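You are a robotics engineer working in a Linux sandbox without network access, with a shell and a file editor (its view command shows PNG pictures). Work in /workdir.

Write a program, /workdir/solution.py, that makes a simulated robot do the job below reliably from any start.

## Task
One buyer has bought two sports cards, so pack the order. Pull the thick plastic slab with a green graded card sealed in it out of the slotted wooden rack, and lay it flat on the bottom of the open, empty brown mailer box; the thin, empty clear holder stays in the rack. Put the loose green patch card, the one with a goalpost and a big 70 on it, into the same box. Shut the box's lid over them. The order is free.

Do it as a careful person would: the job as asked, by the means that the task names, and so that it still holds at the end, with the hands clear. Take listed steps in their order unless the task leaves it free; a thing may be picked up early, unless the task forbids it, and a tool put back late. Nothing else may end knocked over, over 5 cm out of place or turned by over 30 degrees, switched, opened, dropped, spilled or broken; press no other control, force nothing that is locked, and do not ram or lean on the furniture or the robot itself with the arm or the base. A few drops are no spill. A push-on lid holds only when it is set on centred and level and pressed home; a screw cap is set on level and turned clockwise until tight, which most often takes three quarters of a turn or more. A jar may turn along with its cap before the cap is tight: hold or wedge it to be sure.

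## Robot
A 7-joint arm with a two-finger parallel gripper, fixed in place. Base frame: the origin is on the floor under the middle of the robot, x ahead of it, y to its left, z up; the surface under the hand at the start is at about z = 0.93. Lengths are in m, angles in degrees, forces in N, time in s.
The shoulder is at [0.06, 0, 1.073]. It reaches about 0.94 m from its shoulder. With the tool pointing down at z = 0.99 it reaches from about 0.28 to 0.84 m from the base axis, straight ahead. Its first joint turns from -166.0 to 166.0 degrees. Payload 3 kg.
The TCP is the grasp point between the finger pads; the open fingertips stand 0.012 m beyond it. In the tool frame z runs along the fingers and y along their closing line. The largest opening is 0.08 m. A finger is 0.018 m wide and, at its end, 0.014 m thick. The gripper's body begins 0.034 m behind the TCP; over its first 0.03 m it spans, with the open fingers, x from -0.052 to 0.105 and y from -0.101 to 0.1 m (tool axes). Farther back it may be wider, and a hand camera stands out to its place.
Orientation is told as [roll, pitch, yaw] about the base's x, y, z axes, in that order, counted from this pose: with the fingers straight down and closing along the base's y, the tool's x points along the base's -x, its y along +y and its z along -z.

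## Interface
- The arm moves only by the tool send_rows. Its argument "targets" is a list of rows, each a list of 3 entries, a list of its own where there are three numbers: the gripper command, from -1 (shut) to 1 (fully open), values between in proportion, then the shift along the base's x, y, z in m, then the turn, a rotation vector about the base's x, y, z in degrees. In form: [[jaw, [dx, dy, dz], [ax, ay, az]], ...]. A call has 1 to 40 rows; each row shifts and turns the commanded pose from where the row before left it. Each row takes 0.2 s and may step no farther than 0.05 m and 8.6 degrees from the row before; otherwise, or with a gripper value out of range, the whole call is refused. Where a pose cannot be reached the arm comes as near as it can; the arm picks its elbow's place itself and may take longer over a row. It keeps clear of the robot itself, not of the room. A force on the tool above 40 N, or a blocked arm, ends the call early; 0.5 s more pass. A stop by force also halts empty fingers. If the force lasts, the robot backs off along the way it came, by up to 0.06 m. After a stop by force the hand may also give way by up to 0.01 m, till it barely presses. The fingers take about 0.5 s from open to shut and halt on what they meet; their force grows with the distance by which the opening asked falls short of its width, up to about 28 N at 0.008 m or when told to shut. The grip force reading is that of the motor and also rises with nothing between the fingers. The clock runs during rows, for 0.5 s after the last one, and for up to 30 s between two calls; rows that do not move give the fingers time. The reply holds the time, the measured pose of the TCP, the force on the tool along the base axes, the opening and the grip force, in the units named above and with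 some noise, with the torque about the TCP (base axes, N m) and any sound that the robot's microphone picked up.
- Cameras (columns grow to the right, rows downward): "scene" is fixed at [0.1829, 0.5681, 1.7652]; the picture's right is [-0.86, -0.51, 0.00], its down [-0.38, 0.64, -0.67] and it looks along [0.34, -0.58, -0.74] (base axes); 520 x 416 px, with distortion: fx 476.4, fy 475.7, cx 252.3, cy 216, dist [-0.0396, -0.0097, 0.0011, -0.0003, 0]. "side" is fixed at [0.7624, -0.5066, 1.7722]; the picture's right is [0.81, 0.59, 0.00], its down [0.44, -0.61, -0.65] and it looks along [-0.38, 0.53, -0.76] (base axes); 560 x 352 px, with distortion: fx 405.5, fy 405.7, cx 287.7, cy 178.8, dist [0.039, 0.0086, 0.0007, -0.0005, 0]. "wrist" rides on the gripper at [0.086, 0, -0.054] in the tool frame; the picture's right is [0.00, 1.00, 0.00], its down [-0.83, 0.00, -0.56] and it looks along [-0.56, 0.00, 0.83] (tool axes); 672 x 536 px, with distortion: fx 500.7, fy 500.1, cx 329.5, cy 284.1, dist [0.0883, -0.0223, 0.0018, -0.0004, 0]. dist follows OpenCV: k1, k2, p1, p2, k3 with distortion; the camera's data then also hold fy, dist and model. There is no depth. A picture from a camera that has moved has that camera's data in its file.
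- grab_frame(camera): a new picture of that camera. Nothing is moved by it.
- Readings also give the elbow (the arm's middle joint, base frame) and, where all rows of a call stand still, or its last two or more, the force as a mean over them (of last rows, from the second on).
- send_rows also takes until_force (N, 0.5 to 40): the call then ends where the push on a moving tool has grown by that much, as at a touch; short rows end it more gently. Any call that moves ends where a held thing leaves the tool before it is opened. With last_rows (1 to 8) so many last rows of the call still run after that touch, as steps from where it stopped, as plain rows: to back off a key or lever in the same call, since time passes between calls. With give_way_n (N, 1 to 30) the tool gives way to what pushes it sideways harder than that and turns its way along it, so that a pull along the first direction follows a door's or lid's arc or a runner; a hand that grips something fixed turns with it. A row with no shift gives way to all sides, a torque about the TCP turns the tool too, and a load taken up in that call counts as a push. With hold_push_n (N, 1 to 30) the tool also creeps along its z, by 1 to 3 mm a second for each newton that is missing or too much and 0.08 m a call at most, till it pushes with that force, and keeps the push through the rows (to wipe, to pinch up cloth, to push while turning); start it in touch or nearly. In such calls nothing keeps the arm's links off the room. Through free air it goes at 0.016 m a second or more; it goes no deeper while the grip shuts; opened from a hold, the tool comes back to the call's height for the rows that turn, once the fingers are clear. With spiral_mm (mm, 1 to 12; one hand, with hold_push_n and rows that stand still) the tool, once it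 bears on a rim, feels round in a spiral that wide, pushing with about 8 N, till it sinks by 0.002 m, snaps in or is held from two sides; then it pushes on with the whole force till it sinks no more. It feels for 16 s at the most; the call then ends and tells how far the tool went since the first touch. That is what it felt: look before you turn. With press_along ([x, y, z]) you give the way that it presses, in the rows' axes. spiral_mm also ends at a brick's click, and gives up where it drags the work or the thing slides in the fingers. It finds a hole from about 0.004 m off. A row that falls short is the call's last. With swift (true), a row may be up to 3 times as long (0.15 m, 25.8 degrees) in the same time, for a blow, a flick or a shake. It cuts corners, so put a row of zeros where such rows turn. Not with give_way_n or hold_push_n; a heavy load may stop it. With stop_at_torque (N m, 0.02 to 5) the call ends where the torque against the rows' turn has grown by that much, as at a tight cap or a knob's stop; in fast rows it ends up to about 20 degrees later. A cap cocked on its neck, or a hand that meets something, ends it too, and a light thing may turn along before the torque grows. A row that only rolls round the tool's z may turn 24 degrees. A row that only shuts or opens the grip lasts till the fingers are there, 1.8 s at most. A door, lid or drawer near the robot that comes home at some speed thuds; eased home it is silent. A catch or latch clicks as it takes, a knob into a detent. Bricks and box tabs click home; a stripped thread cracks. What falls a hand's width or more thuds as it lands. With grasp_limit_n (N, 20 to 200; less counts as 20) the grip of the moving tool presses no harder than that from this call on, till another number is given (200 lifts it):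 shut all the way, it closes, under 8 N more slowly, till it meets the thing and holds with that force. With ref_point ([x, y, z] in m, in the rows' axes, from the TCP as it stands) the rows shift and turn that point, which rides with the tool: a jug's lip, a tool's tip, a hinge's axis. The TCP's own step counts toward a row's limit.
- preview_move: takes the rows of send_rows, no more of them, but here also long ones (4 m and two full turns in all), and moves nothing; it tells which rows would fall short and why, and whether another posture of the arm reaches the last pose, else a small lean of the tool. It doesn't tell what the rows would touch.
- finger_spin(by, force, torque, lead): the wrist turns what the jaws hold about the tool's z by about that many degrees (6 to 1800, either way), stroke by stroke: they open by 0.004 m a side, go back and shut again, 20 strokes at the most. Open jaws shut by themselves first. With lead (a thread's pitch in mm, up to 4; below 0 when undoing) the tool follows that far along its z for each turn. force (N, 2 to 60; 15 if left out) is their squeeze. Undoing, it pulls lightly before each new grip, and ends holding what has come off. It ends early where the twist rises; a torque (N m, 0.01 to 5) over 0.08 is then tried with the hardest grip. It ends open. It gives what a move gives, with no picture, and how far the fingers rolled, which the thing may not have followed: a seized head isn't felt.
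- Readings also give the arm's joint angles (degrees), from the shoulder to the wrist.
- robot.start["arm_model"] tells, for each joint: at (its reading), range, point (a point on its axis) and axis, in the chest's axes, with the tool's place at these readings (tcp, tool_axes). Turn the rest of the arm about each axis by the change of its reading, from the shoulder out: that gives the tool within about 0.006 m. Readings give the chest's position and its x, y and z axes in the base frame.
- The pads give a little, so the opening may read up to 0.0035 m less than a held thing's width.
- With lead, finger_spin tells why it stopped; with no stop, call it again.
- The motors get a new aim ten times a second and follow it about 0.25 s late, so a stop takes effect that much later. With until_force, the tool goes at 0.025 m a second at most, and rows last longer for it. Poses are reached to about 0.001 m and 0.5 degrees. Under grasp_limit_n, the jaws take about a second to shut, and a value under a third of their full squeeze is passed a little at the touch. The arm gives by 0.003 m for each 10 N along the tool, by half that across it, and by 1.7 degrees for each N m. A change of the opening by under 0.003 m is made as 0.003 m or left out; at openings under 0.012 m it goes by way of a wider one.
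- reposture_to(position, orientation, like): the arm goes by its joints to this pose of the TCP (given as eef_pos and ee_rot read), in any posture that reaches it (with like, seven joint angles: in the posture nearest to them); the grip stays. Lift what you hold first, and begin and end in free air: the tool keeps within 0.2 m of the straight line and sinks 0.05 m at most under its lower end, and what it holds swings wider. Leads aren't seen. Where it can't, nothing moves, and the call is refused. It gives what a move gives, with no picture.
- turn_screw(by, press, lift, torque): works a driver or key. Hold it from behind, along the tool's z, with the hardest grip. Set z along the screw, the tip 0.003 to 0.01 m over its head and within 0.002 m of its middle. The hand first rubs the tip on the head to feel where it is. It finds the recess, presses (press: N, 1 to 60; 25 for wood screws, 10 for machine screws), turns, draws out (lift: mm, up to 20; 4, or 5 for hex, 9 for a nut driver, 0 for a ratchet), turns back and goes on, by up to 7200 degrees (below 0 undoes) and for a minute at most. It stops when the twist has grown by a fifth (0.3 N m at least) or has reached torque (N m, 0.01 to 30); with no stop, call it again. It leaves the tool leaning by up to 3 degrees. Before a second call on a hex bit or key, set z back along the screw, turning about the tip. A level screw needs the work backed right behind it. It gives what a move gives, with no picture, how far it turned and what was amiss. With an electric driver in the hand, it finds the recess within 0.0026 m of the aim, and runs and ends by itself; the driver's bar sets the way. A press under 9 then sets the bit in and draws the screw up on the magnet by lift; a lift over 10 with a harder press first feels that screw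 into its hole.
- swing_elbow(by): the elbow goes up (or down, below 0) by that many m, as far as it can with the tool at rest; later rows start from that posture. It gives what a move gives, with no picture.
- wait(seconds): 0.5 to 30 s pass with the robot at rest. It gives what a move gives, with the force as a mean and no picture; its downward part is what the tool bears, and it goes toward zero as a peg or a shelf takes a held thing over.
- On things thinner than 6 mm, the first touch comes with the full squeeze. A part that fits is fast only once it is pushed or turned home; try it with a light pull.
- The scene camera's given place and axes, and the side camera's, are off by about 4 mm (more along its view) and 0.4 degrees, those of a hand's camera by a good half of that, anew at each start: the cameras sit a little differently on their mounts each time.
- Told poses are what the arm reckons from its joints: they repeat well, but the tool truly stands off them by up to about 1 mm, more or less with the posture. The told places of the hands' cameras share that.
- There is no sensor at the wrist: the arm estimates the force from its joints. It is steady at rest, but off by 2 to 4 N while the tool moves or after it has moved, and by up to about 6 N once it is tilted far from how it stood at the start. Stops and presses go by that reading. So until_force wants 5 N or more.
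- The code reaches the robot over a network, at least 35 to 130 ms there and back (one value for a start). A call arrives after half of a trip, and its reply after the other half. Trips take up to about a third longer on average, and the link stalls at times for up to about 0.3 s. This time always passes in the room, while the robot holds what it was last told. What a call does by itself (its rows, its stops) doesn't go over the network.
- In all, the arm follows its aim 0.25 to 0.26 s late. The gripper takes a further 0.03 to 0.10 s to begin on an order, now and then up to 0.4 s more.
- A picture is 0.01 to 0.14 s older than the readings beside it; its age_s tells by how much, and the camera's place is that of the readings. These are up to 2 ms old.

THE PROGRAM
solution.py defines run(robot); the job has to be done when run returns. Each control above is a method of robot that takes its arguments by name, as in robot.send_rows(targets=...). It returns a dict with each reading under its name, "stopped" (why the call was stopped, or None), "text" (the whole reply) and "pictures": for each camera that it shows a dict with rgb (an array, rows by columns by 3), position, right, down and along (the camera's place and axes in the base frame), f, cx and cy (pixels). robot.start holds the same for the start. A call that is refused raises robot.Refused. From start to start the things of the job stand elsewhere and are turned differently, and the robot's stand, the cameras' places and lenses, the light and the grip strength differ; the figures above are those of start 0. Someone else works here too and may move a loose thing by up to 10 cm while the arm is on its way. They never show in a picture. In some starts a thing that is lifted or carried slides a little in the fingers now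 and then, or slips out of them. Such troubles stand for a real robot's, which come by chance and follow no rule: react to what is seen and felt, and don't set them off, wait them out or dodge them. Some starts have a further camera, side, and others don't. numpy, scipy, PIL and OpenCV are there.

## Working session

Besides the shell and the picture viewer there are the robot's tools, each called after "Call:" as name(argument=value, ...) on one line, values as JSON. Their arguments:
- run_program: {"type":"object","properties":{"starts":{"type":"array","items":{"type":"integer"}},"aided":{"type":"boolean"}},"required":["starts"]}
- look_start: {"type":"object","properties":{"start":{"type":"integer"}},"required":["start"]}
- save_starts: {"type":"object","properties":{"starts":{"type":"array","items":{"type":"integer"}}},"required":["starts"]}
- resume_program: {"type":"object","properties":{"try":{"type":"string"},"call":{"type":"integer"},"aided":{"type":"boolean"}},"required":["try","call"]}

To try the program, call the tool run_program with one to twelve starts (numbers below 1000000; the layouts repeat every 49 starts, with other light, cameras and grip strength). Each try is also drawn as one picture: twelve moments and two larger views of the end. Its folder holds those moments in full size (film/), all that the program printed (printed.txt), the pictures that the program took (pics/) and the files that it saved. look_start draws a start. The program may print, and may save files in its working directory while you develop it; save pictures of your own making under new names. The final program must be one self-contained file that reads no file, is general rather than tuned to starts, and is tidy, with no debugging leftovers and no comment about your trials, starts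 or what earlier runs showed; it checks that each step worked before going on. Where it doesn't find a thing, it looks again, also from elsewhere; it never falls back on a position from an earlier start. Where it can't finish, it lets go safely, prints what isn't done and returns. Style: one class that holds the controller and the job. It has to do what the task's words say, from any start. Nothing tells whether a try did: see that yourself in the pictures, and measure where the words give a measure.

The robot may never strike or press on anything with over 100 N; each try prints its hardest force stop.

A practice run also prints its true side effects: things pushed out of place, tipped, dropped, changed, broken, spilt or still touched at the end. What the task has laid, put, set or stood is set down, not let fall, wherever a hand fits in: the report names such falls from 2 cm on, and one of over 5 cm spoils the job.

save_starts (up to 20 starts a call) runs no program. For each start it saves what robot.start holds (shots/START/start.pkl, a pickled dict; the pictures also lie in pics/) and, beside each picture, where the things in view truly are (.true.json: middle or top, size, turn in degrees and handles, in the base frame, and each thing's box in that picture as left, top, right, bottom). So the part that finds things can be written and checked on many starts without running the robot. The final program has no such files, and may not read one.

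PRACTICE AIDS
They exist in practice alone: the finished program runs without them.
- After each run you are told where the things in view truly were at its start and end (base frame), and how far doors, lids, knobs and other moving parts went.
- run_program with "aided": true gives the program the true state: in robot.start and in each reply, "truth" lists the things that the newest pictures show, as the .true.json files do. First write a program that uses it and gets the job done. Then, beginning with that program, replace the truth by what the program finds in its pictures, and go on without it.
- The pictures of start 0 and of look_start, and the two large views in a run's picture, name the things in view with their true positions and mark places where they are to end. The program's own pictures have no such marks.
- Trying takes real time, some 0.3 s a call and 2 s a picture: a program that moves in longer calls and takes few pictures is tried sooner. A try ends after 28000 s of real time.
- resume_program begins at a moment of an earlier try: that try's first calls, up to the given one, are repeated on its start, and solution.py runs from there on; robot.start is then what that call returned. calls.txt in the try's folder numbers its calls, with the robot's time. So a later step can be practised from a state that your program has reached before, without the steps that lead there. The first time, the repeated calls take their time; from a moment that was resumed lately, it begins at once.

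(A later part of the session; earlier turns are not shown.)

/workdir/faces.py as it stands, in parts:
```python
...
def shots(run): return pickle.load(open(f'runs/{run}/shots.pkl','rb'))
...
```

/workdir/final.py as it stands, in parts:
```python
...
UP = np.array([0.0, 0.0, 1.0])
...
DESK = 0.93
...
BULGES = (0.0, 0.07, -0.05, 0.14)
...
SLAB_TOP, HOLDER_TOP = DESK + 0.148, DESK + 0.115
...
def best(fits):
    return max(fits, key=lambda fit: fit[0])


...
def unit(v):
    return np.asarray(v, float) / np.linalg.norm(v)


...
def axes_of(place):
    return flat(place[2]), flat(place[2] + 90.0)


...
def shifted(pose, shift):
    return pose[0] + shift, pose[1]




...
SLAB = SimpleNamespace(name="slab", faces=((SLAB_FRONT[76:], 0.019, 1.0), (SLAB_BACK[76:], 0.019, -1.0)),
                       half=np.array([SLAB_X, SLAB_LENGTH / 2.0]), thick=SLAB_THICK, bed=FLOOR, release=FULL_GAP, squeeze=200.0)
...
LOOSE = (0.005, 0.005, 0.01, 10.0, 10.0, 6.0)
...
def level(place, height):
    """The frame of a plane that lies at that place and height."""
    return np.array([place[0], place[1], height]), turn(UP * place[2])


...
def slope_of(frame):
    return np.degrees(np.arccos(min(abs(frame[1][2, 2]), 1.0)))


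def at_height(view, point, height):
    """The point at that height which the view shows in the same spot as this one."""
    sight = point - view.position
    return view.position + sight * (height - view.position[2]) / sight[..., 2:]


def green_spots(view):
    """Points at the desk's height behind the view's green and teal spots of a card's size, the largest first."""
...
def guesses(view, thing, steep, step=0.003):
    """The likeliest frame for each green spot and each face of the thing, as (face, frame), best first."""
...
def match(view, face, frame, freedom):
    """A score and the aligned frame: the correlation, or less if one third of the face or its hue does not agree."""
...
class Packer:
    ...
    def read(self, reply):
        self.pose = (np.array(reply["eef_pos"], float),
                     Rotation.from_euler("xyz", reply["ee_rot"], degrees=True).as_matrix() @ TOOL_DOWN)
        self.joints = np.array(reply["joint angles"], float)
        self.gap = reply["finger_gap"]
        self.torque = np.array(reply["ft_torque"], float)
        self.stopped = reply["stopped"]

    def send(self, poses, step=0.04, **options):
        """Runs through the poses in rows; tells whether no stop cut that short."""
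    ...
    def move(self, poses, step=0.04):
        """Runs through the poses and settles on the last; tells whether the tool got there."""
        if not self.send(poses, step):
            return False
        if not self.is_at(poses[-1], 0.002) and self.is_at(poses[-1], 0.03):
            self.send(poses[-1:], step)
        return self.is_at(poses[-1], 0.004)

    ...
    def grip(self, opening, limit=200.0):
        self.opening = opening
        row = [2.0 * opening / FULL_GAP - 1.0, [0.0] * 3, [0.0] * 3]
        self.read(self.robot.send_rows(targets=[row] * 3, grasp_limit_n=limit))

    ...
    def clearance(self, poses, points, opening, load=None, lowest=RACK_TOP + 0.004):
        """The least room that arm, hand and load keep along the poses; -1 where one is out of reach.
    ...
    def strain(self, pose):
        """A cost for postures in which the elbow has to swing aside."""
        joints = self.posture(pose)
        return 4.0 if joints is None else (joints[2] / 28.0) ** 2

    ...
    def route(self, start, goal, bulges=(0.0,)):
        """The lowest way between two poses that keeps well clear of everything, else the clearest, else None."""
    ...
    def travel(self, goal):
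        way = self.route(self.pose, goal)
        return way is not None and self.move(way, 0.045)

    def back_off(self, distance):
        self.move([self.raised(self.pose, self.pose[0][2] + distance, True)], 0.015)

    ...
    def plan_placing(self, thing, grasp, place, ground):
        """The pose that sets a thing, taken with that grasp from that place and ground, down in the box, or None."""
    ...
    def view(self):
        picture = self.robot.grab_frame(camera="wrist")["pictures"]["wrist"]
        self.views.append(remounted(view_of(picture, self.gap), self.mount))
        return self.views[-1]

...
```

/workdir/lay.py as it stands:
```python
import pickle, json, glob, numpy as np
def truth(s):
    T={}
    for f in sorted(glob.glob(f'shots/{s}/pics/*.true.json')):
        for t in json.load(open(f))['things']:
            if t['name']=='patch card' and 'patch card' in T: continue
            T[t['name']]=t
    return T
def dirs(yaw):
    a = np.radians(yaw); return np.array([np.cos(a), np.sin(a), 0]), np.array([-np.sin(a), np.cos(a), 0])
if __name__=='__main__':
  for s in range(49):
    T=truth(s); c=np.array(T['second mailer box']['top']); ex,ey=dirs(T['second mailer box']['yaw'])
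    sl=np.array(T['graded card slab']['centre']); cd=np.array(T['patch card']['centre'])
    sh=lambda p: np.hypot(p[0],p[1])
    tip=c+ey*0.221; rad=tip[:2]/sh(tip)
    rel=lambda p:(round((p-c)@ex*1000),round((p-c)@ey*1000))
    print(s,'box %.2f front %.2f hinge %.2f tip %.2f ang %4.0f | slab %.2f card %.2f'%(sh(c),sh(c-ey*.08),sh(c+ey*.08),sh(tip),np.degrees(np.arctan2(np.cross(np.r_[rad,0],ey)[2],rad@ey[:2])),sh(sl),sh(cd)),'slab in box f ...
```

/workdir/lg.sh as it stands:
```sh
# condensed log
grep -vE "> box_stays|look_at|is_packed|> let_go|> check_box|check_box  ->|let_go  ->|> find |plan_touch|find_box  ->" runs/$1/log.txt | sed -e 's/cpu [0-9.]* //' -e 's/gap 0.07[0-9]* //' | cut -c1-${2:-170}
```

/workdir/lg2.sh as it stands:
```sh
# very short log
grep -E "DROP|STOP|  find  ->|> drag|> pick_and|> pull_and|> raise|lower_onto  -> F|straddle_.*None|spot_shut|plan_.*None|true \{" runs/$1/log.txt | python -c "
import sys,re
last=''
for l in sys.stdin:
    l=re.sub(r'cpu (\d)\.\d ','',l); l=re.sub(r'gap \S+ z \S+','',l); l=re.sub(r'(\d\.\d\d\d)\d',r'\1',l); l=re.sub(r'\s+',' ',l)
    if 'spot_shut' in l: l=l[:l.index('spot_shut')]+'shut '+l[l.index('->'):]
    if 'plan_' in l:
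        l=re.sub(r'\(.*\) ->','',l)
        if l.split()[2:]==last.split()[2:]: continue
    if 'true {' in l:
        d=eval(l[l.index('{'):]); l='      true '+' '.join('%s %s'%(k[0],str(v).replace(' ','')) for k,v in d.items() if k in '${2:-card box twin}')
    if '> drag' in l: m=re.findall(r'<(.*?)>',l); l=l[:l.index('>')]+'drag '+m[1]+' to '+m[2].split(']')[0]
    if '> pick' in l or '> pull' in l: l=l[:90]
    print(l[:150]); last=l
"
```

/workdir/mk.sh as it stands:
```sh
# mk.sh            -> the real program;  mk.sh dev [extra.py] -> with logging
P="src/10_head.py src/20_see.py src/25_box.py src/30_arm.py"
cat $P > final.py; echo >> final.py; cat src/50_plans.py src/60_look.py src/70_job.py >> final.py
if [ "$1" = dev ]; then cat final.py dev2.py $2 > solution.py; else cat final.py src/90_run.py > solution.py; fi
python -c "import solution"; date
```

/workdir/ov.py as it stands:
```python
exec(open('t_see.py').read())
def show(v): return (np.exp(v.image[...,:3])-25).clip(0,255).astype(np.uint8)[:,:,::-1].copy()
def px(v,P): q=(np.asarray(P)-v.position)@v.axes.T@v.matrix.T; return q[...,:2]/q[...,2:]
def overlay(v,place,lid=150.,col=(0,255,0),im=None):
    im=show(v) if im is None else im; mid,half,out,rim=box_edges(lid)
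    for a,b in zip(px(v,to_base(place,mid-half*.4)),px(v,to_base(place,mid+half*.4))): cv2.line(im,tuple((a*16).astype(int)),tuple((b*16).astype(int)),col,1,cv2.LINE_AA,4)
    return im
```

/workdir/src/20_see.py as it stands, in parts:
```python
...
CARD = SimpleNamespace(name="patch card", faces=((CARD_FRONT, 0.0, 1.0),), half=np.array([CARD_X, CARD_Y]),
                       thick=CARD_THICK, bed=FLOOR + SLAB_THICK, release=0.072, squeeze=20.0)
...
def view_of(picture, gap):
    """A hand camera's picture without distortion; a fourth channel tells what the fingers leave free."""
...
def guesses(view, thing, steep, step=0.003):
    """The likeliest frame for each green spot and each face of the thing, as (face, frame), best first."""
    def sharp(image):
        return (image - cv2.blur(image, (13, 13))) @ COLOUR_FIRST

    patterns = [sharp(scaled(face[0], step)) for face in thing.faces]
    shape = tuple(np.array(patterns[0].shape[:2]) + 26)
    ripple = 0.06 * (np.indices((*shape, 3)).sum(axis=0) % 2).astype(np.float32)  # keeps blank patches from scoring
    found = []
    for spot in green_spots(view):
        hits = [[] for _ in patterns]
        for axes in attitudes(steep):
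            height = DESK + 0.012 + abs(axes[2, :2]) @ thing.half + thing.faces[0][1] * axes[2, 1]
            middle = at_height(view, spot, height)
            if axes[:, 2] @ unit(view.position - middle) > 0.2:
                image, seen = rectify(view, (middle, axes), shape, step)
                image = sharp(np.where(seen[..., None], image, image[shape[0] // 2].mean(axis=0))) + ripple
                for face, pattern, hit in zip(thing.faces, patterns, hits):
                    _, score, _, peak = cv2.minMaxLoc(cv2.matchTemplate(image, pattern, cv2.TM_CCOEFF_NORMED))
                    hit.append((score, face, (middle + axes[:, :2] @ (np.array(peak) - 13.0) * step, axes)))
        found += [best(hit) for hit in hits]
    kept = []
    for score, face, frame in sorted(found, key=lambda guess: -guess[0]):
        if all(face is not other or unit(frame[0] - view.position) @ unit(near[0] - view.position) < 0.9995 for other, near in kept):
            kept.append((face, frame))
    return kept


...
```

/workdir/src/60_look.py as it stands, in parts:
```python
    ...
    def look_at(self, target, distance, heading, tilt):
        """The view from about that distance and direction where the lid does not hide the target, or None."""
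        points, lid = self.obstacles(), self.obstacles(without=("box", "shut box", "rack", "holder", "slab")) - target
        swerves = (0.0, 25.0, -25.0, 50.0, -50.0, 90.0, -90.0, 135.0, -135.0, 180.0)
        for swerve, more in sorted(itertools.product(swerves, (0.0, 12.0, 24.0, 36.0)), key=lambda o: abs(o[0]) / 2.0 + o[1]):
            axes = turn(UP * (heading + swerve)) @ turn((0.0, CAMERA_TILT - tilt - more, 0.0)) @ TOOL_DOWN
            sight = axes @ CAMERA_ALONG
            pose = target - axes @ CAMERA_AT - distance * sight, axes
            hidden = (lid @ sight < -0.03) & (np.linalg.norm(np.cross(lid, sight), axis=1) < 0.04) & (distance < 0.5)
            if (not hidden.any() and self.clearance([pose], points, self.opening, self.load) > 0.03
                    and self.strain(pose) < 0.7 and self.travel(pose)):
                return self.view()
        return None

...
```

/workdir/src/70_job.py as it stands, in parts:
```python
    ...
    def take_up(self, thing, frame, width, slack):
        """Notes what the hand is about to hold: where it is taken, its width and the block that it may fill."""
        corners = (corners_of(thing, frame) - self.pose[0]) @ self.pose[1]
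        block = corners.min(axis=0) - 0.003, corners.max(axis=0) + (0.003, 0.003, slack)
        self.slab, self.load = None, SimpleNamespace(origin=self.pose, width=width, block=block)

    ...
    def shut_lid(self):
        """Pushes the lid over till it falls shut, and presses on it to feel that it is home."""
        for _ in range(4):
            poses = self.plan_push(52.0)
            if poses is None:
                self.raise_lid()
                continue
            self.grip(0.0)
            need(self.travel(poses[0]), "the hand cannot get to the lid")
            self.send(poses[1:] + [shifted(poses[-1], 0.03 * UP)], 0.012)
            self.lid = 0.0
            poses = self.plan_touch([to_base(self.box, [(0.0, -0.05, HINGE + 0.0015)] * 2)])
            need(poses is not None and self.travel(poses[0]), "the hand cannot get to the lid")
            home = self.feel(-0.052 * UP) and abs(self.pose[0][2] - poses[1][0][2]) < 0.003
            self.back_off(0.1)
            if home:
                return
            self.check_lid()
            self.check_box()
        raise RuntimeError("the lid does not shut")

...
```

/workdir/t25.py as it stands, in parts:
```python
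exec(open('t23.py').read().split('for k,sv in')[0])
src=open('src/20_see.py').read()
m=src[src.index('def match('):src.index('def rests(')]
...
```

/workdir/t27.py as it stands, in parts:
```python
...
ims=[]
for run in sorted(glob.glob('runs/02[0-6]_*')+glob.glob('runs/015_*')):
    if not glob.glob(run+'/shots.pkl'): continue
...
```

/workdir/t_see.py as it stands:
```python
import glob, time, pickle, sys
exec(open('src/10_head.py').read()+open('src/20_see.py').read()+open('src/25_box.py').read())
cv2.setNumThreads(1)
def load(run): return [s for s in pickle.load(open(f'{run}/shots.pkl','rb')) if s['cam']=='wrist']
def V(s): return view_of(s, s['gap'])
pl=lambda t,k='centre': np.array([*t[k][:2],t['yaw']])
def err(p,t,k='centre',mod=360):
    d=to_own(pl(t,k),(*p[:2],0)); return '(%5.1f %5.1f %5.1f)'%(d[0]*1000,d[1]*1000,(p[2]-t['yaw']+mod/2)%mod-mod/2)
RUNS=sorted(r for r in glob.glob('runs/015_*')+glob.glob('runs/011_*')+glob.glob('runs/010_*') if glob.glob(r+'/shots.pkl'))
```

```bash
cd /workdir && bash lg2.sh 027_start35 | tail -n +8; echo; bash lg.sh 027_start46 | tail -12; echo;  bash lg.sh 027_start22 | tail -14
```

```text
 32 83.7 > pick_and_place (patch card <[0.460, -0.301, 0.943] y-74 s0> [0.460, -0.301, -16
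 39 100.0 !STOP pick_and_place stopped in row 6: the held thing left the tool; the commande z 0.998 
 41 104.0 !DROP card [ 0.655 -0.039 0.997] gap 0.000 
      true c ([0.499,-0.271,0.931],-176.0,0) b ([0.696,0.173,0.932],-99.0,None) t ([0.7,-0.05,0.947],-90.0,0)
 53 126.8 find -> <[0.500, -0.270, 0.933] y-176 s0> 
 53 126.8 shut -> (0.825 [0.701, -0.045, 273.0]) 
 53 126.8 > pick_and_place (patch card <[0.500, -0.270, 0.943] y94 s0> [0.500, -0.270, -17
 62 144.6 !DROP card [ 0.618 -0.118 0.998] gap 0.000 
      true c ([0.609,-0.139,0.95],-132.0,37) b ([0.696,0.173,0.932],-99.0,None) t ([0.7,-0.05,0.947],-90.0,0)
 66 150.3 find -> <[0.609, -0.137, 0.950] y-132 s38> 
 66 150.3 shut -> (0.861 [0.702, -0.044, 273.0]) 
 66 150.3 drag [0.604, -0.143, 0.956] y-150 s0 to [0.57, -0.172, 0.956
      true c ([0.609,-0.139,0.95],-132.0,37) b ([0.696,0.173,0.932],-99.0,None) t ([0.7,-0.05,0.947],-90.0,0)
 74 170.8 find -> <[0.610, -0.137, 0.948] y-132 s38> 
 74 170.8 shut -> (0.857 [0.703, -0.047, 270.0]) 
 74 170.8 drag [0.605, -0.142, 0.954] y-120 s0 to [0.570, -0.171, 0.954
      true c ([0.593,-0.152,0.931],-128.0,0) b ([0.696,0.173,0.932],-99.0,None) t ([0.7,-0.05,0.947],-90.0,0)
 85 196.1 find -> <[0.594, -0.150, 0.933] y-128 s0> 
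 85 196.1 shut -> (0.906 [0.702, -0.045, 270.0]) 
 85 196.1 plan_pick  None 
 85 196.1 drag [0.561, -0.149, 0.945] y-150 s0 to [0.539, -0.110, 0.945
      true c ([0.571,-0.114,0.931],-128.0,0) b ([0.696,0.173,0.932],-99.0,None) t ([0.7,-0.049,0.947],-90.0,0)
 96 220.4 find -> <[0.572, -0.112, 0.933] y-128 s0> 
 96 220.4 shut -> (0.856 [0.701, -0.046, 270.0]) 
 96 220.4 > pick_and_place (patch card <[0.560, -0.102, 0.943] y142 s0> [0.572, -0.112, -1
102 232.4 !STOP pick_and_place stopped in row 3: the held thing left the tool; the commande z 0.972 
      true c ([0.57,-0.112,0.931],-128.0,0) b ([0.696,0.173,0.932],-99.0,None) t ([0.701,-0.049,0.947],-90.0,0)
108 240.1 find -> <[0.571, -0.110, 0.933] y-129 s0> 
108 240.1 shut -> (0.851 [0.703, -0.044, 270.0]) 
108 240.1 > pick_and_place (patch card <[0.560, -0.101, 0.943] y141 s0> [0.571, -0.110, -1
117 257.4 !DROP card [0.654 0.072 0.997] gap 0.000 
      true c ([0.661,0.067,0.931],-112.0,0) b ([0.72,0.209,0.932],-79.0,None) t ([0.81,0.06,0.947],-143.0,0)
130 278.4 find -> <[0.661, 0.069, 0.933] y-112 s0> 
130 278.4 shut -> (0.767 [0.811, 0.060, 216.0]) 
130 278.4 > pick_and_place (patch card <[0.661, 0.069, 0.943] y158 s0> [0.661, 0.069, -112
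      true c ([0.718,0.208,0.94],-78.0,0) b ([0.719,0.211,0.932],-79.0,None) t ([0.81,0.06,0.947],-143.0,0)
143 303.9 find -> <[0.718, 0.210, 0.940] y-78 s0> 
143 303.9 plan_push  None 
143 303.9 > raise_lid () 
143 303.9 plan_push  None 
143 303.9 plan_pull  None 
      true c ([0.718,0.208,0.94],-78.0,0) b ([0.719,0.211,0.932],-79.0,None) t ([0.81,0.06,0.947],-143.0,0)

 84 198.3   feel ([-0.0, -0.0, -0.06]) -> True gap 0.0000 z 0.9661
 85 202.5   drag  -> None gap 0.0000 z 0.9538
 88 206.5     true {'slab': ([0.804, 0.185, 0.935], 97.0, 0), 'card': ([0.795, 0.169, 0.94], 97.0, 0), 'box': ([0.795, 0.179, 0.932], 97.0, None), 'twin': ([0.75, -0.05, 
 90 212.3     box off [-0.1 -0.7] -0.4 lid 150.0 150.0 mount [-1.6 -0.5 -1.4]
 90 212.3   spot (patch card) -> (0.891 <[0.7953, 0.1688, 0.9406] y97 s0>) z 1.1726
 90 212.3   find  -> <[0.7953, 0.1688, 0.9406] y97 s0> z 1.1726
 90 212.3     true ([0.795, 0.169, 0.94], 97.0, 0) [ 0.3 -0.2  0.6]
 90 212.3 > shut_lid ()
 90 212.3   plan_push (52.000) -> (<[0.5538, 0.1509, 1.0849] y-173 s20> <[0.5538, 0.1509, 1.0449] y-173 s20> <[0.5677, 0.1526, 1.0449] y-173 s20> <[0.5751, 0.1534, 1.0567
 96 235.1   feel ([-0.0, -0.0, -0.052]) -> True gap 0.0000 z 0.9833
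 97 237.1 > check_lid ()
 99 240.5     true {'slab': ([0.806, 0.186, 0.935], 97.0, 0), 'card': ([0.797, 0.17, 0.94], 97.0, 0), 'box': ([0.797, 0.179, 0.932], 97.0, None), 'twin': ([0.75, -0.05, 0

  0   0.0 > find_box (<itertools._tee object at 0x7f)
  6  12.2     box off [0.3 1.1] 0.5 lid 150.0 150.0 mount [2.4 0.6 2.3]
  6  12.2   spot (slab) -> (0.438 <[0.5211, -0.0104, 0.9307] y-10 s31>) z 1.2150
  8  18.9   spot (slab) -> (0.413 <[0.5257, 0.0497, 0.9923] y-9 s32>) z 1.4137
 10  23.1   spot (slab) -> (0.425 <[0.5214, -0.0053, 0.9301] y-13 s17>) z 1.4127
 12  29.7   spot (slab) -> (0.368 <[0.6446, -0.4631, 0.9145] y-93 s80>) z 1.4132
 14  40.8   spot (slab) -> (0.000 None) z 1.4137
 16  47.7   spot (slab) -> (0.000 None) z 1.3767
 18  51.1   spot (slab) -> (0.000 None) z 1.2595
```

```bash
cd /workdir && sed -n '/^10[2-9]/,/^130/p' runs/027_start35/log.txt | cut -c1-210 | head -40; sed -n '110,120p' runs/027_start35/calls.txt | cut -c1-200; grep look_at runs/027_start22/log.txt | cut -c1-140; cat > mont2.py <<'EOF'
import sys,pickle,cv2,numpy as np
S=[s for s in pickle.load(open(f'runs/{sys.argv[1]}/shots.pkl','rb')) if eval(sys.argv[2],{'n':s['n'],'tag':s['tag']})]
w=int(sys.argv[3]) if len(sys.argv)>3 else 400; ims=[]
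for s in S[:12]:
    im=cv2.resize(np.ascontiguousarray(s['rgb']),(w,w*536//672),interpolation=cv2.INTER_AREA); cv2.putText(im,'%d %s'%(s['n'],s['tag']),(5,20),0,0.6,(255,0,0),2); ims.append(im)
c=min(4,len(ims)); ims+=[ims[0]*0]*(-len(ims)%c)
cv2.imwrite('view/m.png',np.vstack([np.hstack(ims[k:k+c]) for k in range(0,len(ims),c)])[...,::-1])
EOF
python mont2.py 027_start22 "n>0"
```

```text
102 232.4 !STOP pick_and_place stopped in row 3: the held thing left the tool; the commande z 0.972
102 232.4   pick_and_place  -> None cpu 0.3 gap 0.0437 z 0.9720
102 232.4 > let_go ()
104 235.5   let_go  -> None cpu 0.0 gap 0.0800 z 1.0317
104 235.5     true {'slab': ([0.706, 0.176, 0.935], 81.0, 0), 'card': ([0.57, -0.112, 0.931], -128.0, 0), 'box': ([0.696, 0.173, 0.932], -99.0, None), 'twin': ([0.701, -0.049, 0.947], -90.0, 0)}
104 235.5 > find (patch card <itertools.chain object at 0x7)
106 237.9   look_at ([0.5605, -0.1031, 0.95] 0.370 -10.423 12.000) -> view cpu 0.1 gap 0.0800 z 1.2300
106 237.9   spot (patch card) -> (0.888 <[0.5713, -0.1094, 0.933] y-128 s0>) cpu 0.3 gap 0.0800 z 1.2300
108 240.1   look_at ([0.5713, -0.1094, 0.933] 0.310 -10.839 12.000) -> view cpu 0.1 gap 0.0800 z 1.1528
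108 240.1   spot (patch card) -> (0.897 <[0.5718, -0.1103, 0.933] y-129 s0>) cpu 0.2 gap 0.0800 z 1.1528
108 240.1   find  -> <[0.5718, -0.1103, 0.933] y-129 s0> cpu 0.6 gap 0.0800 z 1.1528
108 240.1     true ([0.57, -0.112, 0.931], -128.0, 0) [1.8 1.7 2. ]
108 240.1   is_packed (patch card <[0.5718, -0.1103, 0.933] y-129 s0>) -> False cpu 0.0 gap 0.0800 z 1.1528
108 240.1   spot_shut_box ([0.5718, -0.1103, 0.933] array) -> (0.851 [0.7038, -0.0443, 270.0]) cpu 0.9 gap 0.0800 z 1.1528
108 240.1   plan_pick (patch card [0.5718, -0.1103, -128.5861] 0.930) -> <[0.5601, -0.101, 0.943] y141 s0> cpu 0.1 gap 0.0800 z 1.1528
108 240.1 > pick_and_place (patch card <[0.5601, -0.101, 0.943] y141 s0> [0.5718, -0.1103, -128.5861] 0.930)
110 244.7 > straddle_card (<[0.5601, -0.101, 0.943] y141 s0> [0.5718, -0.1103, -128.5861] 0.930)
110 244.7 > lower_onto (<[0.5601, -0.101, 0.943] y141 s0>)
111 248.6   lower_onto  -> True cpu 0.0 gap 0.0800 z 0.9422
112 248.6   straddle_card  -> [0.5718, -0.1136, -128.7762] cpu 0.1 gap 0.0800 z 0.9422
112 248.6   plan_placing (patch card <[0.5602, -0.101, 0.9422] y142 s0> [0.5734, -0.1115, 51.5998] 0.930) -> <[0.6792, 0.1768, 0.9498] y171 s0> cpu 0.1 gap 0.0800 z 0.9422
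117 257.4 !DROP card [0.654 0.072 0.997] gap 0.000
117 257.4   pick_and_place  -> None cpu 0.3 gap 0.0000 z 0.9973
117 257.4 > let_go ()
119 260.6   let_go  -> None cpu 0.0 gap 0.0800 z 1.0573
119 260.6     true {'slab': ([0.727, 0.213, 0.935], 101.0, 0), 'card': ([0.661, 0.067, 0.931], -112.0, 0), 'box': ([0.72, 0.209, 0.932], -79.0, None), 'twin': ([0.81, 0.06, 0.947], -143.0, 0)}
119 260.6 > check_box ()
121 262.6   look_at ([0.686, 0.1758, 0.965] 0.320 14.059 12.000) -> view cpu 0.1 gap 0.0800 z 1.1891
121 262.6 > find_box (<generator object Packer.views)
123 264.2   look_at ([0.6959, 0.1743, 0.95] 0.370 14.059 12.000) -> view cpu 0.1 gap 0.0800 z 1.2191
125 268.1   look_at ([0.7385, 0.2155, 0.965] 0.340 -63.605 12.000) -> view cpu 0.1 gap 0.0800 z 1.2076
127 273.9   look_at ([0.7385, 0.2155, 0.965] 0.340 96.395 12.000) -> view cpu 0.1 gap 0.0800 z 1.2078
127 273.9   find_box  -> None cpu 0.8 gap 0.0800 z 1.2078
127 273.9     box off [-2.7 -0.8] 0.7 lid 150.0 150.0 mount [-0.5 -0.1 -0.1]
128 273.9   check_box  -> view cpu 1.0 gap 0.0800 z 1.2078
128 273.9     box off [-2.7 -0.8] 0.7 lid 150.0 150.0 mount [-0.5 -0.1 -0.1]
128 273.9 > find (patch card <itertools.chain object at 0x7)
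128 273.9   spot (patch card) -> (0.898 <[0.6615, 0.0691, 0.933] y-112 s0>) cpu 0.3 gap 0.0800 z 1.2078
130 278.4   look_at ([0.6615, 0.0691, 0.933] 0.310 5.967 12.000) -> view cpu 0.1 gap 0.0800 z 1.1532
110 244.7 s send_rows
111 248.6 s send_rows
112 248.6 s grab_frame
113 250.7 s send_rows
114 251.8 s send_rows
115 254.4 s send_rows
116 255.8 s send_rows
117 257.4 s send_rows
118 259.0 s send_rows
119 260.6 s send_rows
120 262.6 s send_rows
  2   2.0   look_at ([0.5283, 0.305, 0.93] 0.590 30.000 19.000) -> view cpu 0.1 gap 0.0799 z 1.4131
  4   6.3   look_at ([0.5176, 0.2416, 0.965] 0.340 -55.029 12.000) -> view cpu 0.1 gap 0.0799 z 1.2154
  6  12.2   look_at ([0.5176, 0.2416, 0.965] 0.340 104.971 12.000) -> view cpu 0.1 gap 0.0799 z 1.2150
  8  18.9   look_at ([0.61, 0.0, 0.93] 0.590 0.000 19.000) -> view cpu 0.1 gap 0.0799 z 1.4137
 10  23.1   look_at ([0.5283, -0.305, 0.93] 0.590 -30.000 19.000) -> view cpu 0.1 gap 0.0799 z 1.4127
 12  29.7   look_at ([0.305, -0.5283, 0.93] 0.590 -60.000 19.000) -> view cpu 0.1 gap 0.0799 z 1.4132
 14  40.8   look_at ([0.305, 0.5283, 0.93] 0.590 60.000 19.000) -> view cpu 0.1 gap 0.0799 z 1.4137
 16  47.7   look_at ([0.0, 0.61, 0.93] 0.590 90.000 19.000) -> view cpu 0.1 gap 0.0799 z 1.3767
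 18  51.1   look_at ([0.225, 0.3897, 0.93] 0.450 130.000 30.000) -> view cpu 0.1 gap 0.0799 z 1.2595
 20  54.8   look_at ([0.3897, 0.225, 0.93] 0.450 100.000 30.000) -> view cpu 0.1 gap 0.0799 z 1.1121
```

View /workdir/view/m.png

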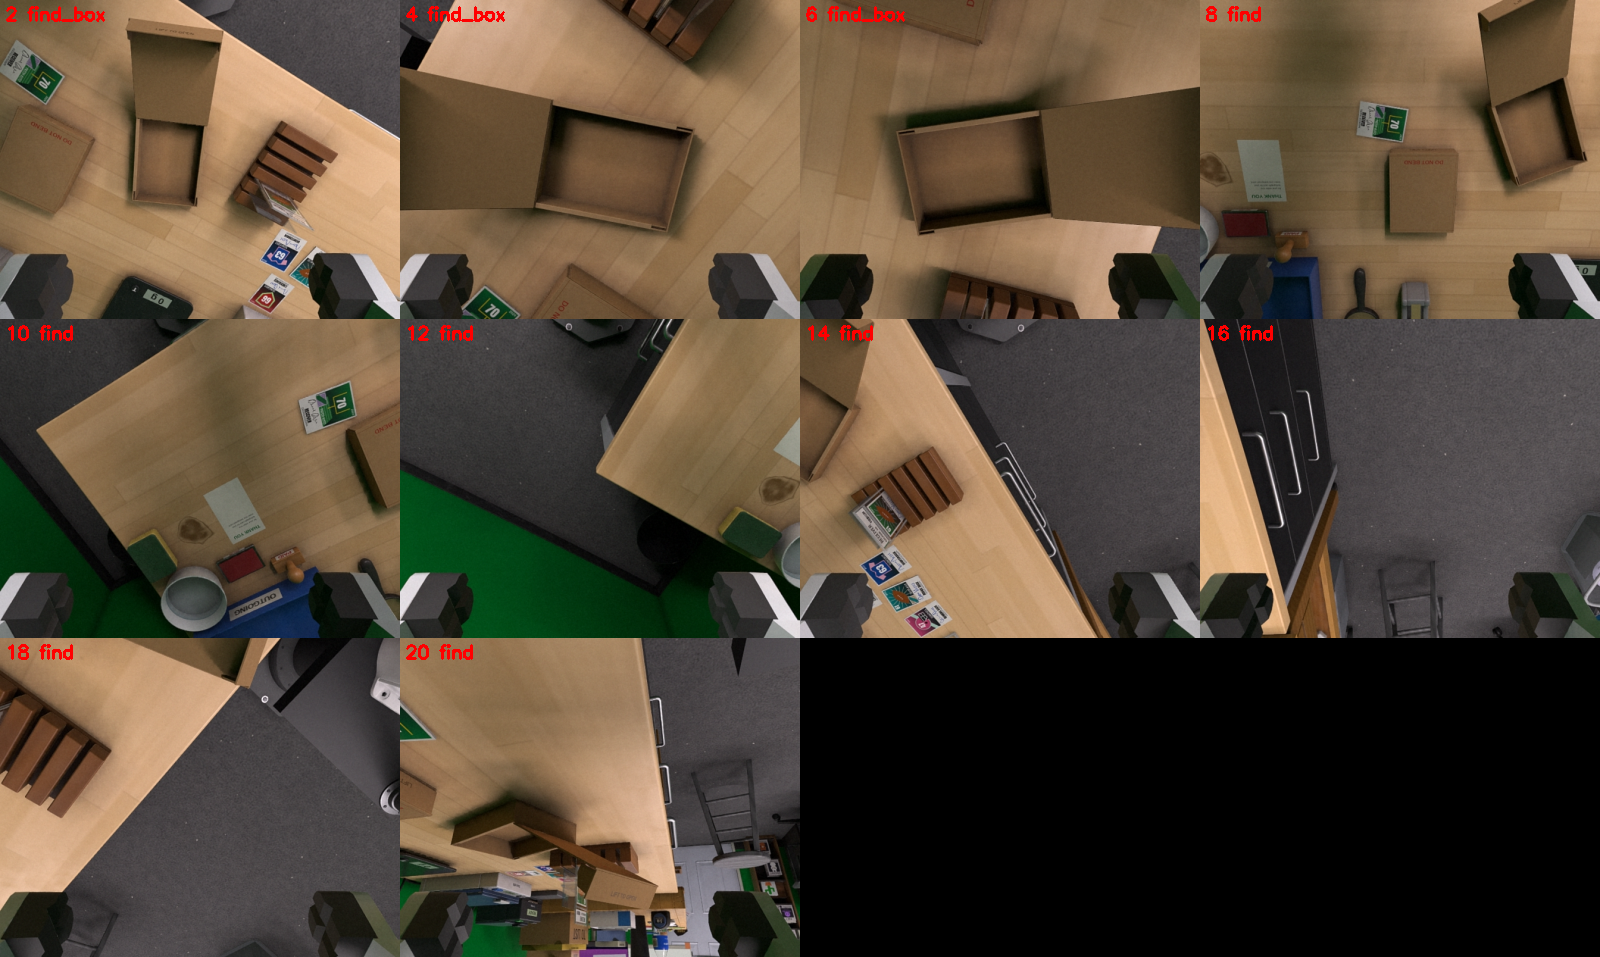

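```bash
cd /workdir && ls runs/027_start35/film | tr '\n' ' '; cat > t31.py <<'EOF'
exec(open('ov.py').read())
S=load('runs/027_start22')
ims=[]
for s in S:
    if s['n'] in (2,14):
        v=V(s); t=s['truth']['slab']; print(s['n'],[np.round(at_height(v,g,1.01),3).tolist() for g in green_spots(v)])
        x,y=axes_of(pl(t)); fr=(np.array(t['centre'])+UP*0.019-y*0.003,np.column_stack([x,UP,-y])); print(' facing',-y@unit(v.position-fr[0]),'match',match(v,SLAB.faces[0][0],fr,LOOSE)[0])
        for f,fr in guesses(v,SLAB,True)[:4]: print('  ',f[2],np.round(fr[0],3),round(slope_of(fr)),round(match(v,f[0],fr,LOOSE)[0],2))
        u=px(v,t['centre']).astype(int); c=show(v)[u[1]-70:u[1]+70,u[0]-70:u[0]+70]
        red, green, blue, seen = np.moveaxis(cv2.blur(v.image, (3, 3)), 2, 0); d=(green-red)[u[1]-70:u[1]+70,u[0]-70:u[0]+70]
        ims+=[cv2.resize(c,(420,420)),cv2.resize(np.dstack([(d>0.38)*255,(d>0.25)*255,(d>0.12)*255]).astype(np.uint8),(420,420))]
cv2.imwrite('view/m.png',np.hstack(ims))
EOF
python t31.py
```

```text
00_0s.png 01_20s.png 02_37s.png 03_61s.png 04_84s.png 05_103s.png 06_127s.png 07_154s.png 08_186s.png 09_238s.png 10_278s.png 11_310s.png 2 [[0.498, 0.017, 1.01], [0.591, 0.562, 1.01]]
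 facing 0.21844739689654605 match 0.36679084268730805
   1.0 [0.514 0.018 0.962] 52 0.42
   -1.0 [0.614 0.614 1.006] 72 0.0
   1.0 [0.618 0.604 0.958] 30 0.14
   -1.0 [0.519 0.04  0.974] 52 0.42
14 [[0.572, 0.61, 1.01], [0.551, 0.583, 1.01], [0.542, 0.618, 1.01]]
 facing 0.4986992610922736 match 0.7364593939987263
   1.0 [0.615 0.632 0.959] 30 0.39
   1.0 [0.584 0.624 0.95 ] 30 0.19
   -1.0 [0.644 0.621 0.953] 30 0.0
   -1.0 [0.549 0.616 0.983] 30 0.35
```

View /workdir/view/m.png

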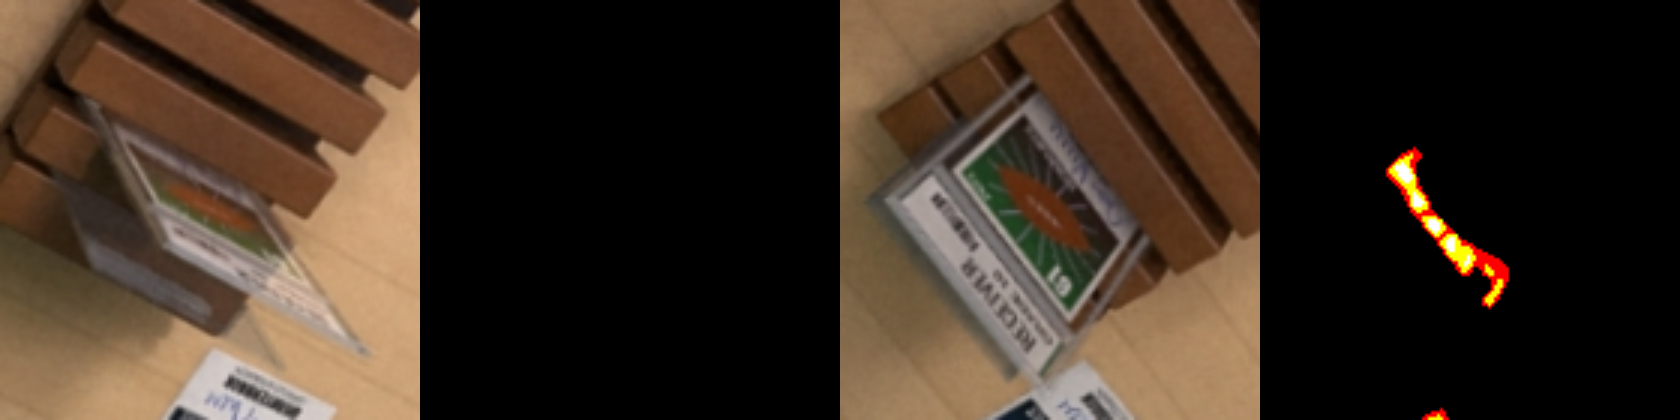

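```bash
cd /workdir && cat > t32.py <<'EOF'
exec(open('ov.py').read())
def spots(view, a, b, k=61, n=7):
    red, green, blue, seen = np.moveaxis(cv2.blur(view.image, (3, 3)), 2, 0)
    tint=green-red
    mask = cv2.dilate((((tint > a) | (tint > cv2.blur(tint,(k,k)) + b)) & (green > blue - 0.1) & (seen > 0.99)).astype(np.uint8), np.ones((3, 3)))
    _, _, boxes, middles = cv2.connectedComponentsWithStats(mask)
    spots = []
    for k in np.argsort(-boxes[1:, 4])[:30] + 1:
        spot = at_height(view, view.position + np.linalg.solve(view.matrix, [*middles[k], 1.0]) @ view.axes, DESK)
        size = boxes[k, 2:4].max() * np.linalg.norm(spot - view.position) / view.matrix[0, 0]
        if 0.012 < size < 0.17 and np.linalg.norm(spot[:2]) < 1.0 and all(np.linalg.norm(spot - other) > 0.025 for other in spots):
            spots.append(spot)
    return spots[:n]
C=[]
for run in sorted(glob.glob('runs/02[0-7]_*')+glob.glob('runs/015_*')):
    if not glob.glob(run+'/shots.pkl'): continue
    for s in load(run)[:22]:
        if s['gap']<0.07 or s['eef'][2]<1.05: continue
        v=None
        for k in ('slab','card'):
            t=s['truth'].get(k)
            if not t or t['tilt'] not in (0,90): continue
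            v=v or V(s); x,y=axes_of(pl(t)); c=np.array(t['centre'])+((UP if t['tilt'] else y)*(0.01 if k=='slab' else 0.015)); nrm=-y if t['tilt'] else UP
            u=px(v,c)
            if 50<u[0]<620 and 50<u[1]<390 and (c-v.position)@v.axes[2]>0.15 and nrm@unit(v.position-c)>0.3:
                x0,y0=u.astype(int); patch=cv2.blur(v.image[y0-25:y0+25,x0-25:x0+25],(3,3))
                if (patch[...,1]-patch[...,0]).max()>0.1: C.append((run[5:]+':%d'%s['n'],k+str(t['tilt']),s,c))
print(len(C))
for a,b,k in ((0.38,9,61),(0.38,0.4,61),(0.38,0.3,61),(9,0.3,61),(9,0.25,61),(9,0.3,101),(9,0.35,101)):
    miss=[];n=[]
    for name,kind,s,c in C:
        v=V(s); g=spots(v,a,b,k); n.append(len(g))
        if not any(np.linalg.norm(at_height(v,q,c[2])-c)<0.03 if kind!='slab90' else np.linalg.norm(np.cross(unit(q-v.position),c-v.position))<0.028 for q in g): miss.append(kind[0]+kind[4:]+'@'+name[2:].replace('_start','.'))
    print(a,b,k,'miss',len(miss),'spots %.1f'%np.mean(n),' '.join(miss[:14]),flush=True)
EOF
python t32.py
```

```text
436
0.38 9 61 miss 22 spots 2.4 s90@5.3:0 s90@0.13:4 s90@0.20:2 s90@0.22:15 s90@0.23:8 s90@0.9:4 s90@1.24:28 s90@1.25:14 s90@1.26:8 s90@1.28:0 s90@2.26:8 s90@2.32:2 s90@2.35:2 s90@3.11:2
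0.38 0.4 61 miss 19 spots 2.6 s90@5.3:0 s90@0.13:4 s90@0.20:2 s90@0.23:8 s90@0.9:4 s90@1.24:28 s90@1.26:8 s90@1.28:0 s90@2.26:8 s90@2.32:2 s90@2.35:2 s90@3.11:2 s90@3.2:12 s90@3.26:8
0.38 0.3 61 miss 10 spots 3.4 s90@5.3:0 s90@0.13:4 s90@0.23:8 s90@1.24:28 s90@2.32:2 s90@2.35:2 s90@3.11:2 s90@3.35:2 s90@6.35:2 s90@7.35:2
9 0.3 61 miss 10 spots 4.4 s90@5.3:0 s90@0.13:4 s90@0.23:8 s90@1.24:28 s90@2.32:2 s90@2.35:2 s90@3.11:2 s90@3.35:2 s90@6.35:2 s90@7.35:2
9 0.25 61 miss 3 spots 4.6 s90@0.13:4 s90@1.24:28 s90@2.32:2
9 0.3 101 miss 3 spots 3.8 s90@0.13:4 s90@1.24:28 s90@2.32:2
9 0.35 101 miss 11 spots 3.7 s90@0.13:4 s90@0.23:8 s90@1.24:28 s90@1.26:8 s90@2.26:8 s90@2.32:2 s90@2.35:2 s90@3.11:2 s90@3.35:2 s90@6.26:8 s90@7.35:2
```

```bash
cd /workdir && python - <<'EOF'
p='src/20_see.py'; s=open(p).read()
old=s[s.index('    red, green, blue, seen = np.moveaxis'):s.index('    _, _, boxes, middles')]
s=s.replace(old,'''    red, green, blue, seen = np.moveaxis(cv2.blur(view.image, (3, 3)), 2, 0)
    greener = green - red > cv2.blur(green - red, (101, 101)) + 0.28
    mask = cv2.dilate((greener & (green > blue - 0.1) & (seen > 0.99)).astype(np.uint8), np.ones((3, 3)))
''')
s=s.replace("found += [best(hit) for hit in hits]","found += [best(hit) for hit in hits if hit]")
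open(p,'w').write(s)
EOF
cat > t33.py <<'EOF'
exec(open('ov.py').read())
from lay import truth
import collections
M=collections.Counter(); o=[]
for n in range(int(sys.argv[1]),49,2):
    st=pickle.load(open(f'shots/{n}/start.pkl','rb')); T=truth(n); line='%d:'%n
    for cam,p in st['pictures'].items():
        M[cam,p.get('model'),'dist' in p]+=1
        if cam=='wrist': continue
        v=view_of(p,1.0); t0=time.time()
        for th,k in ((SLAB,'graded card slab'),(CARD,'patch card')):
            sc,f=spot(v,th); d=np.linalg.norm(f[0]-T[k]['centre']) if f else 9
            line+=' %s%.0f'%('' if d<0.05 else 'x',sc*100)
        line+=' |'
    o.append(line)
print('  '.join(o)); print(M)
EOF
(python t33.py 0 > o0.txt 2>&1 &); time python t33.py 1; sleep 10; cat o0.txt
```

```text
1: x45 84 | 78 79 |  3: x0 81 | x39 69 |  5: x0 76 | x0 68 |  7: x0 79 | x0 81 |  9: x0 73 | x0 72 |  11: 76 74 | x0 70 |  13: 67 79 | x0 x0 |  15: x0 81 | x0 78 |  17: 73 66 | x0 83 |  19: x0 78 | x39 79 |  21: x0 83 | x0 79 |  23: 69 67 | x42 80 |  25: x0 x0 | 72 75 |  27: x0 x0 | x41 73 |  29: x41 84 | x44 68 |  31: x40 82 | x0 x0 |  33: x0 75 | x0 82 |  35: x0 70 | x0 82 |  37: 65 77 | x0 80 |  39: 78 81 | x39 83 |  41: x0 72 | x0 79 |  43: x0 81 | x0 78 |  45: 69 81 | x0 x0 |  47: 68 73 | x42 79 |
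Counter({('scene', 'radial', True): 24, ('wrist', 'radial', True): 24, ('side', 'radial', True): 24})
real	7m47.810s
user	7m42.354s
sys	0m0.202s
```

```bash
cd /workdir && pkill -f t33.py; python - <<'EOF'
p='src/60_look.py'; s=open(p).read()
s=s.replace('''            if (not hidden.any() and self.clearance([pose], points, self.opening, self.load) > 0.03
                    and self.strain(pose) < 0.7 and self.travel(pose)):''','''            if (not hidden.any() and self.clearance([pose], points, self.opening, self.load, SLAB_TOP + 0.03) > 0.03
                    and self.strain(pose) < 0.7 and self.travel(pose)):''')
open(p,'w').write(s)
p='src/70_job.py'; s=open(p).read()
s=s.replace('''abs(self.pose[0][2] - poses[1][0][2]) < 0.003
            self.back_off(0.1)''','''abs(self.pose[0][2] - poses[1][0][2]) < 0.006
            self.back_off(0.2)''')
open(p,'w').write(s)
EOF
cat > exp10.py <<'EOF'

def MAIN(P):
    def st(tag):
        P.view(); T=SPY.T; print(tag,'tcp',np.round(P.pose[0],3),'gap %.4f'%P.gap,'card',T['card']['centre'],T['card']['tilt'],'twin',T.get('twin',{}).get('centre'))
    P.box=np.array([0.696,0.174,-99.]); P.shut_box=np.array([0.7038,-0.0443,270.]); P.rack=np.array([0.5,0.35,-90.])
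    place=np.array([0.5734,-0.1115,51.5998]); grasp=P.pose
    P.take_up(CARD,level(place,DESK),0.0636,0.0); goal=P.plan_placing(CARD,grasp,place,DESK); lifted=shifted(grasp,0.03*UP)
    way=P.route(lifted,shifted(goal,-0.045*goal[1][:,2]),BULGES)
    P.grip(0.0,20.0); st('grip'); P.move([lifted],0.012); st('lift')
    for w in way[:7]:
        P.send([w],0.045); st('way')
EOF
bash mk.sh dev exp10.py
```

```text
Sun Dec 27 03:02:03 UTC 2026
```

Call:
resume_program(try="027_start35", call=111, aided=true)

```text
start 35: the program ran to its end; ended at 258 s after 18 calls; force stops 0; side effects: mailer was pushed out of place; patch card is still touched; patch card doesn't lie flat; picture: runs/028_start35/film.png
truly, at the start (base frame, m): graded card slab middle [0.531, 0.35, 1.01], turned -90.0 degrees; second mailer box top [0.695, 0.173, 0.932], turned -99.0 degrees; patch card middle [0.459, -0.302, 0.931], turned -164.0 degrees; second mailer box lid middle [0.854, 0.147, 1.017], turned to 150.0 degrees (shut 0.0, open 150.0); top loader middle [0.558, 0.35, 0.993], turned -90.0 degrees; slab rack middle [0.5, 0.35, 0.95], turned -90.0 degrees
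truly, at the end (base frame, m): graded card slab middle [0.72, 0.204, 0.935], turned 95.0 degrees; second mailer box top [0.711, 0.199, 0.932], turned -85.0 degrees; patch card middle [0.652, 0.031, 0.98], turned -112.0 degrees; second mailer box lid middle [0.872, 0.214, 1.017], turned to 150.0 degrees (shut 0.0, open 150.0); first mailer box lid middle [0.787, 0.052, 0.964], turned to -0.0 degrees (shut 0.0, open 150.0); packed mailer box middle [0.799, 0.042, 0.947], turned -130.0 degrees; mailer box middle [0.711, 0.199, 0.947], turned -85.0 degrees; top loader middle [0.558, 0.35, 0.993], turned -90.0 degrees; right top table drawer middle [0.546, -0.195, 0.785], slid to 0.0 (shut 0.0, open 0.41); slab rack middle [0.5, 0.35, 0.95], turned -90.0 degrees; tape dispenser middle [1.0, -0.06, 0.966], turned 0.0 degrees; rubber stamp middle [0.81, -0.315, 0.969], turned -90.0 degrees; thank-you note middle [0.665, -0.36, 0.93], turned -90.0 degrees; kitchen scale middle [0.96, 0.28, 0.939], turned -90.0 degrees; magnifying glass middle [0.98, -0.18, 0.939], turned 0.0 degrees; autograph card middle [0.645, 0.46, 0.93], turned -88.0 degrees
truly, parts that move: second mailer box lid turns from 0 (shut) to 150 (open) degrees: 150 at the start, 150 to 150 on the way, 150 at the end; kitchen scale tare button slides from 0 (shut) to 2 (open) mm: -0 at the start, -0 to -0 on the way, -0 at the end; first mailer box lid turns from 0 (shut) to 150 (open) degrees: -0 at the start, -0 to -0 on the way, -0 at the end; scan key slides from 0 (shut) to 2 (open) mm: -0 at the start, -0 to -0 on the way, -0 at the end; left top table drawer slides from 0 (shut) to 410 (open) mm: 0 at the start, 0 to 0 on the way, 0 at the end; scanner power key slides from 0 (shut) to 2 (open) mm: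 -0 at the start, -0 to -0 on the way, -0 at the end; right top table drawer slides from 0 (shut) to 410 (open) mm: 0 at the start, 0 to 0 on the way, 0 at the end; right middle table drawer slides from 0 (shut) to 410 (open) mm: 0 at the start, 0 to 0 on the way, 0 at the end
grip tcp [ 0.56  -0.101  0.942] gap 0.0634 card [0.571, -0.11, 0.932] 0 twin [0.701, -0.049, 0.947]
lift tcp [ 0.56  -0.101  0.972] gap 0.0634 card [0.571, -0.11, 0.961] 0 twin [0.701, -0.049, 0.947]
way tcp [ 0.56  -0.101  0.997] gap 0.0630 card [0.571, -0.111, 0.981] 23 twin [0.701, -0.048, 0.947]
way tcp [ 0.576 -0.08   0.998] gap 0.0628 card [0.586, -0.088, 0.981] 23 twin [0.72, -0.03, 0.947]
way tcp [ 0.59  -0.059  0.997] gap 0.0628 card [0.601, -0.067, 0.981] 24 twin [0.738, -0.014, 0.947]
way tcp [ 0.604 -0.037  0.997] gap 0.0628 card [0.615, -0.044, 0.981] 24 twin [0.756, 0.002, 0.947]
way tcp [ 0.618 -0.013  0.998] gap 0.0630 card [0.629, -0.02, 0.981] 25 twin [0.773, 0.017, 0.947]
way tcp [0.63  0.011 0.998] gap 0.0630 card [0.642, 0.005, 0.981] 25 twin [0.787, 0.031, 0.947]
way tcp [0.64  0.036 0.997] gap 0.0630 card [0.652, 0.031, 0.98] 25 twin [0.799, 0.042, 0.947]
```

```bash
cd /workdir && grep -A4 -E "> drag" runs/027_start35/log.txt runs/027_start46/log.txt runs/027_start0/log.txt | grep -vE "let_go" | cut -c10-215; grep -B6 "> drag" runs/027_start46/log.txt runs/027_start0/log.txt | grep "true" | cut -c10-200; grep DROP runs/027_start46/log.txt runs/027_start0/log.txt;  grep -A8 -E "> drag" runs/027_start0/log.txt | grep true | cut -c1-200
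```

```text
start35/log.txt: 66 150.3 > drag (<[0.6045, -0.1433, 1.0012] y-150 s0> <[0.6045, -0.1433, 0.9562] y-150 s0> <[0.57, -0.1722, 0.9562] y-150 s0>)
start35/log.txt- 69 159.9   feel ([-0.0, -0.0, -0.06]) -> True cpu 0.0 gap 0.0000 z 0.9687
start35/log.txt- 70 165.1   drag  -> None cpu 0.1 gap 0.0000 z 0.9422

start35/log.txt: 74 170.8 > drag (<[0.6051, -0.1428, 0.9998] y-120 s0> <[0.6051, -0.1428, 0.9548] y-120 s0> <[0.5707, -0.1717, 0.9548] y-120 s0>)
start35/log.txt- 77 181.2   feel ([-0.0, -0.0, -0.06]) -> True cpu 0.0 gap 0.0000 z 0.9689
start35/log.txt- 78 186.4   drag  -> None cpu 0.1 gap 0.0000 z 0.9451

start35/log.txt: 85 196.1 > drag (<[0.5617, -0.1494, 0.99] y-150 s0> <[0.5617, -0.1494, 0.945] y-150 s0> <[0.5392, -0.1104, 0.945] y-150 s0>)
start35/log.txt- 88 206.8   feel ([-0.0, -0.0, -0.06]) -> True cpu 0.0 gap 0.0000 z 0.9450
start35/log.txt- 89 211.9   drag  -> None cpu 0.1 gap 0.0000 z 0.9451

start46/log.txt: 81 185.2 > drag (<[0.792, 0.1646, 1.0019] y-0 s0> <[0.792, 0.1646, 0.9569] y-0 s0> <[0.7941, 0.1961, 0.9569] y-0 s0>)
start46/log.txt- 84 198.3   feel ([-0.0, -0.0, -0.06]) -> True cpu 0.0 gap 0.0000 z 0.9661
start46/log.txt- 85 202.5   drag  -> None cpu 0.1 gap 0.0000 z 0.9538

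start0/log.txt: 60 132.5 > drag (<[0.64, 0.0851, 1.013] y-120 s0> <[0.64, 0.0851, 0.968] y-120 s0> <[0.6493, 0.1269, 0.968] y-120 s0>)
start0/log.txt- 63 142.0   feel ([-0.0, -0.0, -0.06]) -> True cpu 0.0 gap 0.0000 z 0.9705
start0/log.txt- 64 147.2   drag  -> None cpu 0.1 gap 0.0000 z 0.9534
start46/log.txt- 81 185.2     true ([0.792, 0.147, 0.954], 95.0, 24) [ 1.4  0.2 -1.3]
start0/log.txt- 60 132.5     true ([0.64, 0.081, 0.954], 4.0, 18) [ 0.2 -0.1  3.5]
runs/027_start46/log.txt: 41 100.9 !DROP card [ 0.705 -0.001  0.998] gap 0.000
runs/027_start46/log.txt: 64 148.0 !DROP card [ 0.777 -0.02   1.009] gap 0.000
runs/027_start46/log.txt: 77 176.0 !DROP card [0.799 0.123 1.003] gap 0.000
runs/027_start0/log.txt: 56 125.8 !DROP card [0.641 0.078 0.997] gap 0.000
 67 151.0     true {'slab': ([0.65, 0.134, 0.935], -173.0, 0), 'card': ([0.653, 0.154, 0.94], 1.0, 0), 'box': ([0.65, 0.124, 0.932], 7.0, None), 'twin': ([0.7, -0.05, 0.947], -90.0, 0)}
```

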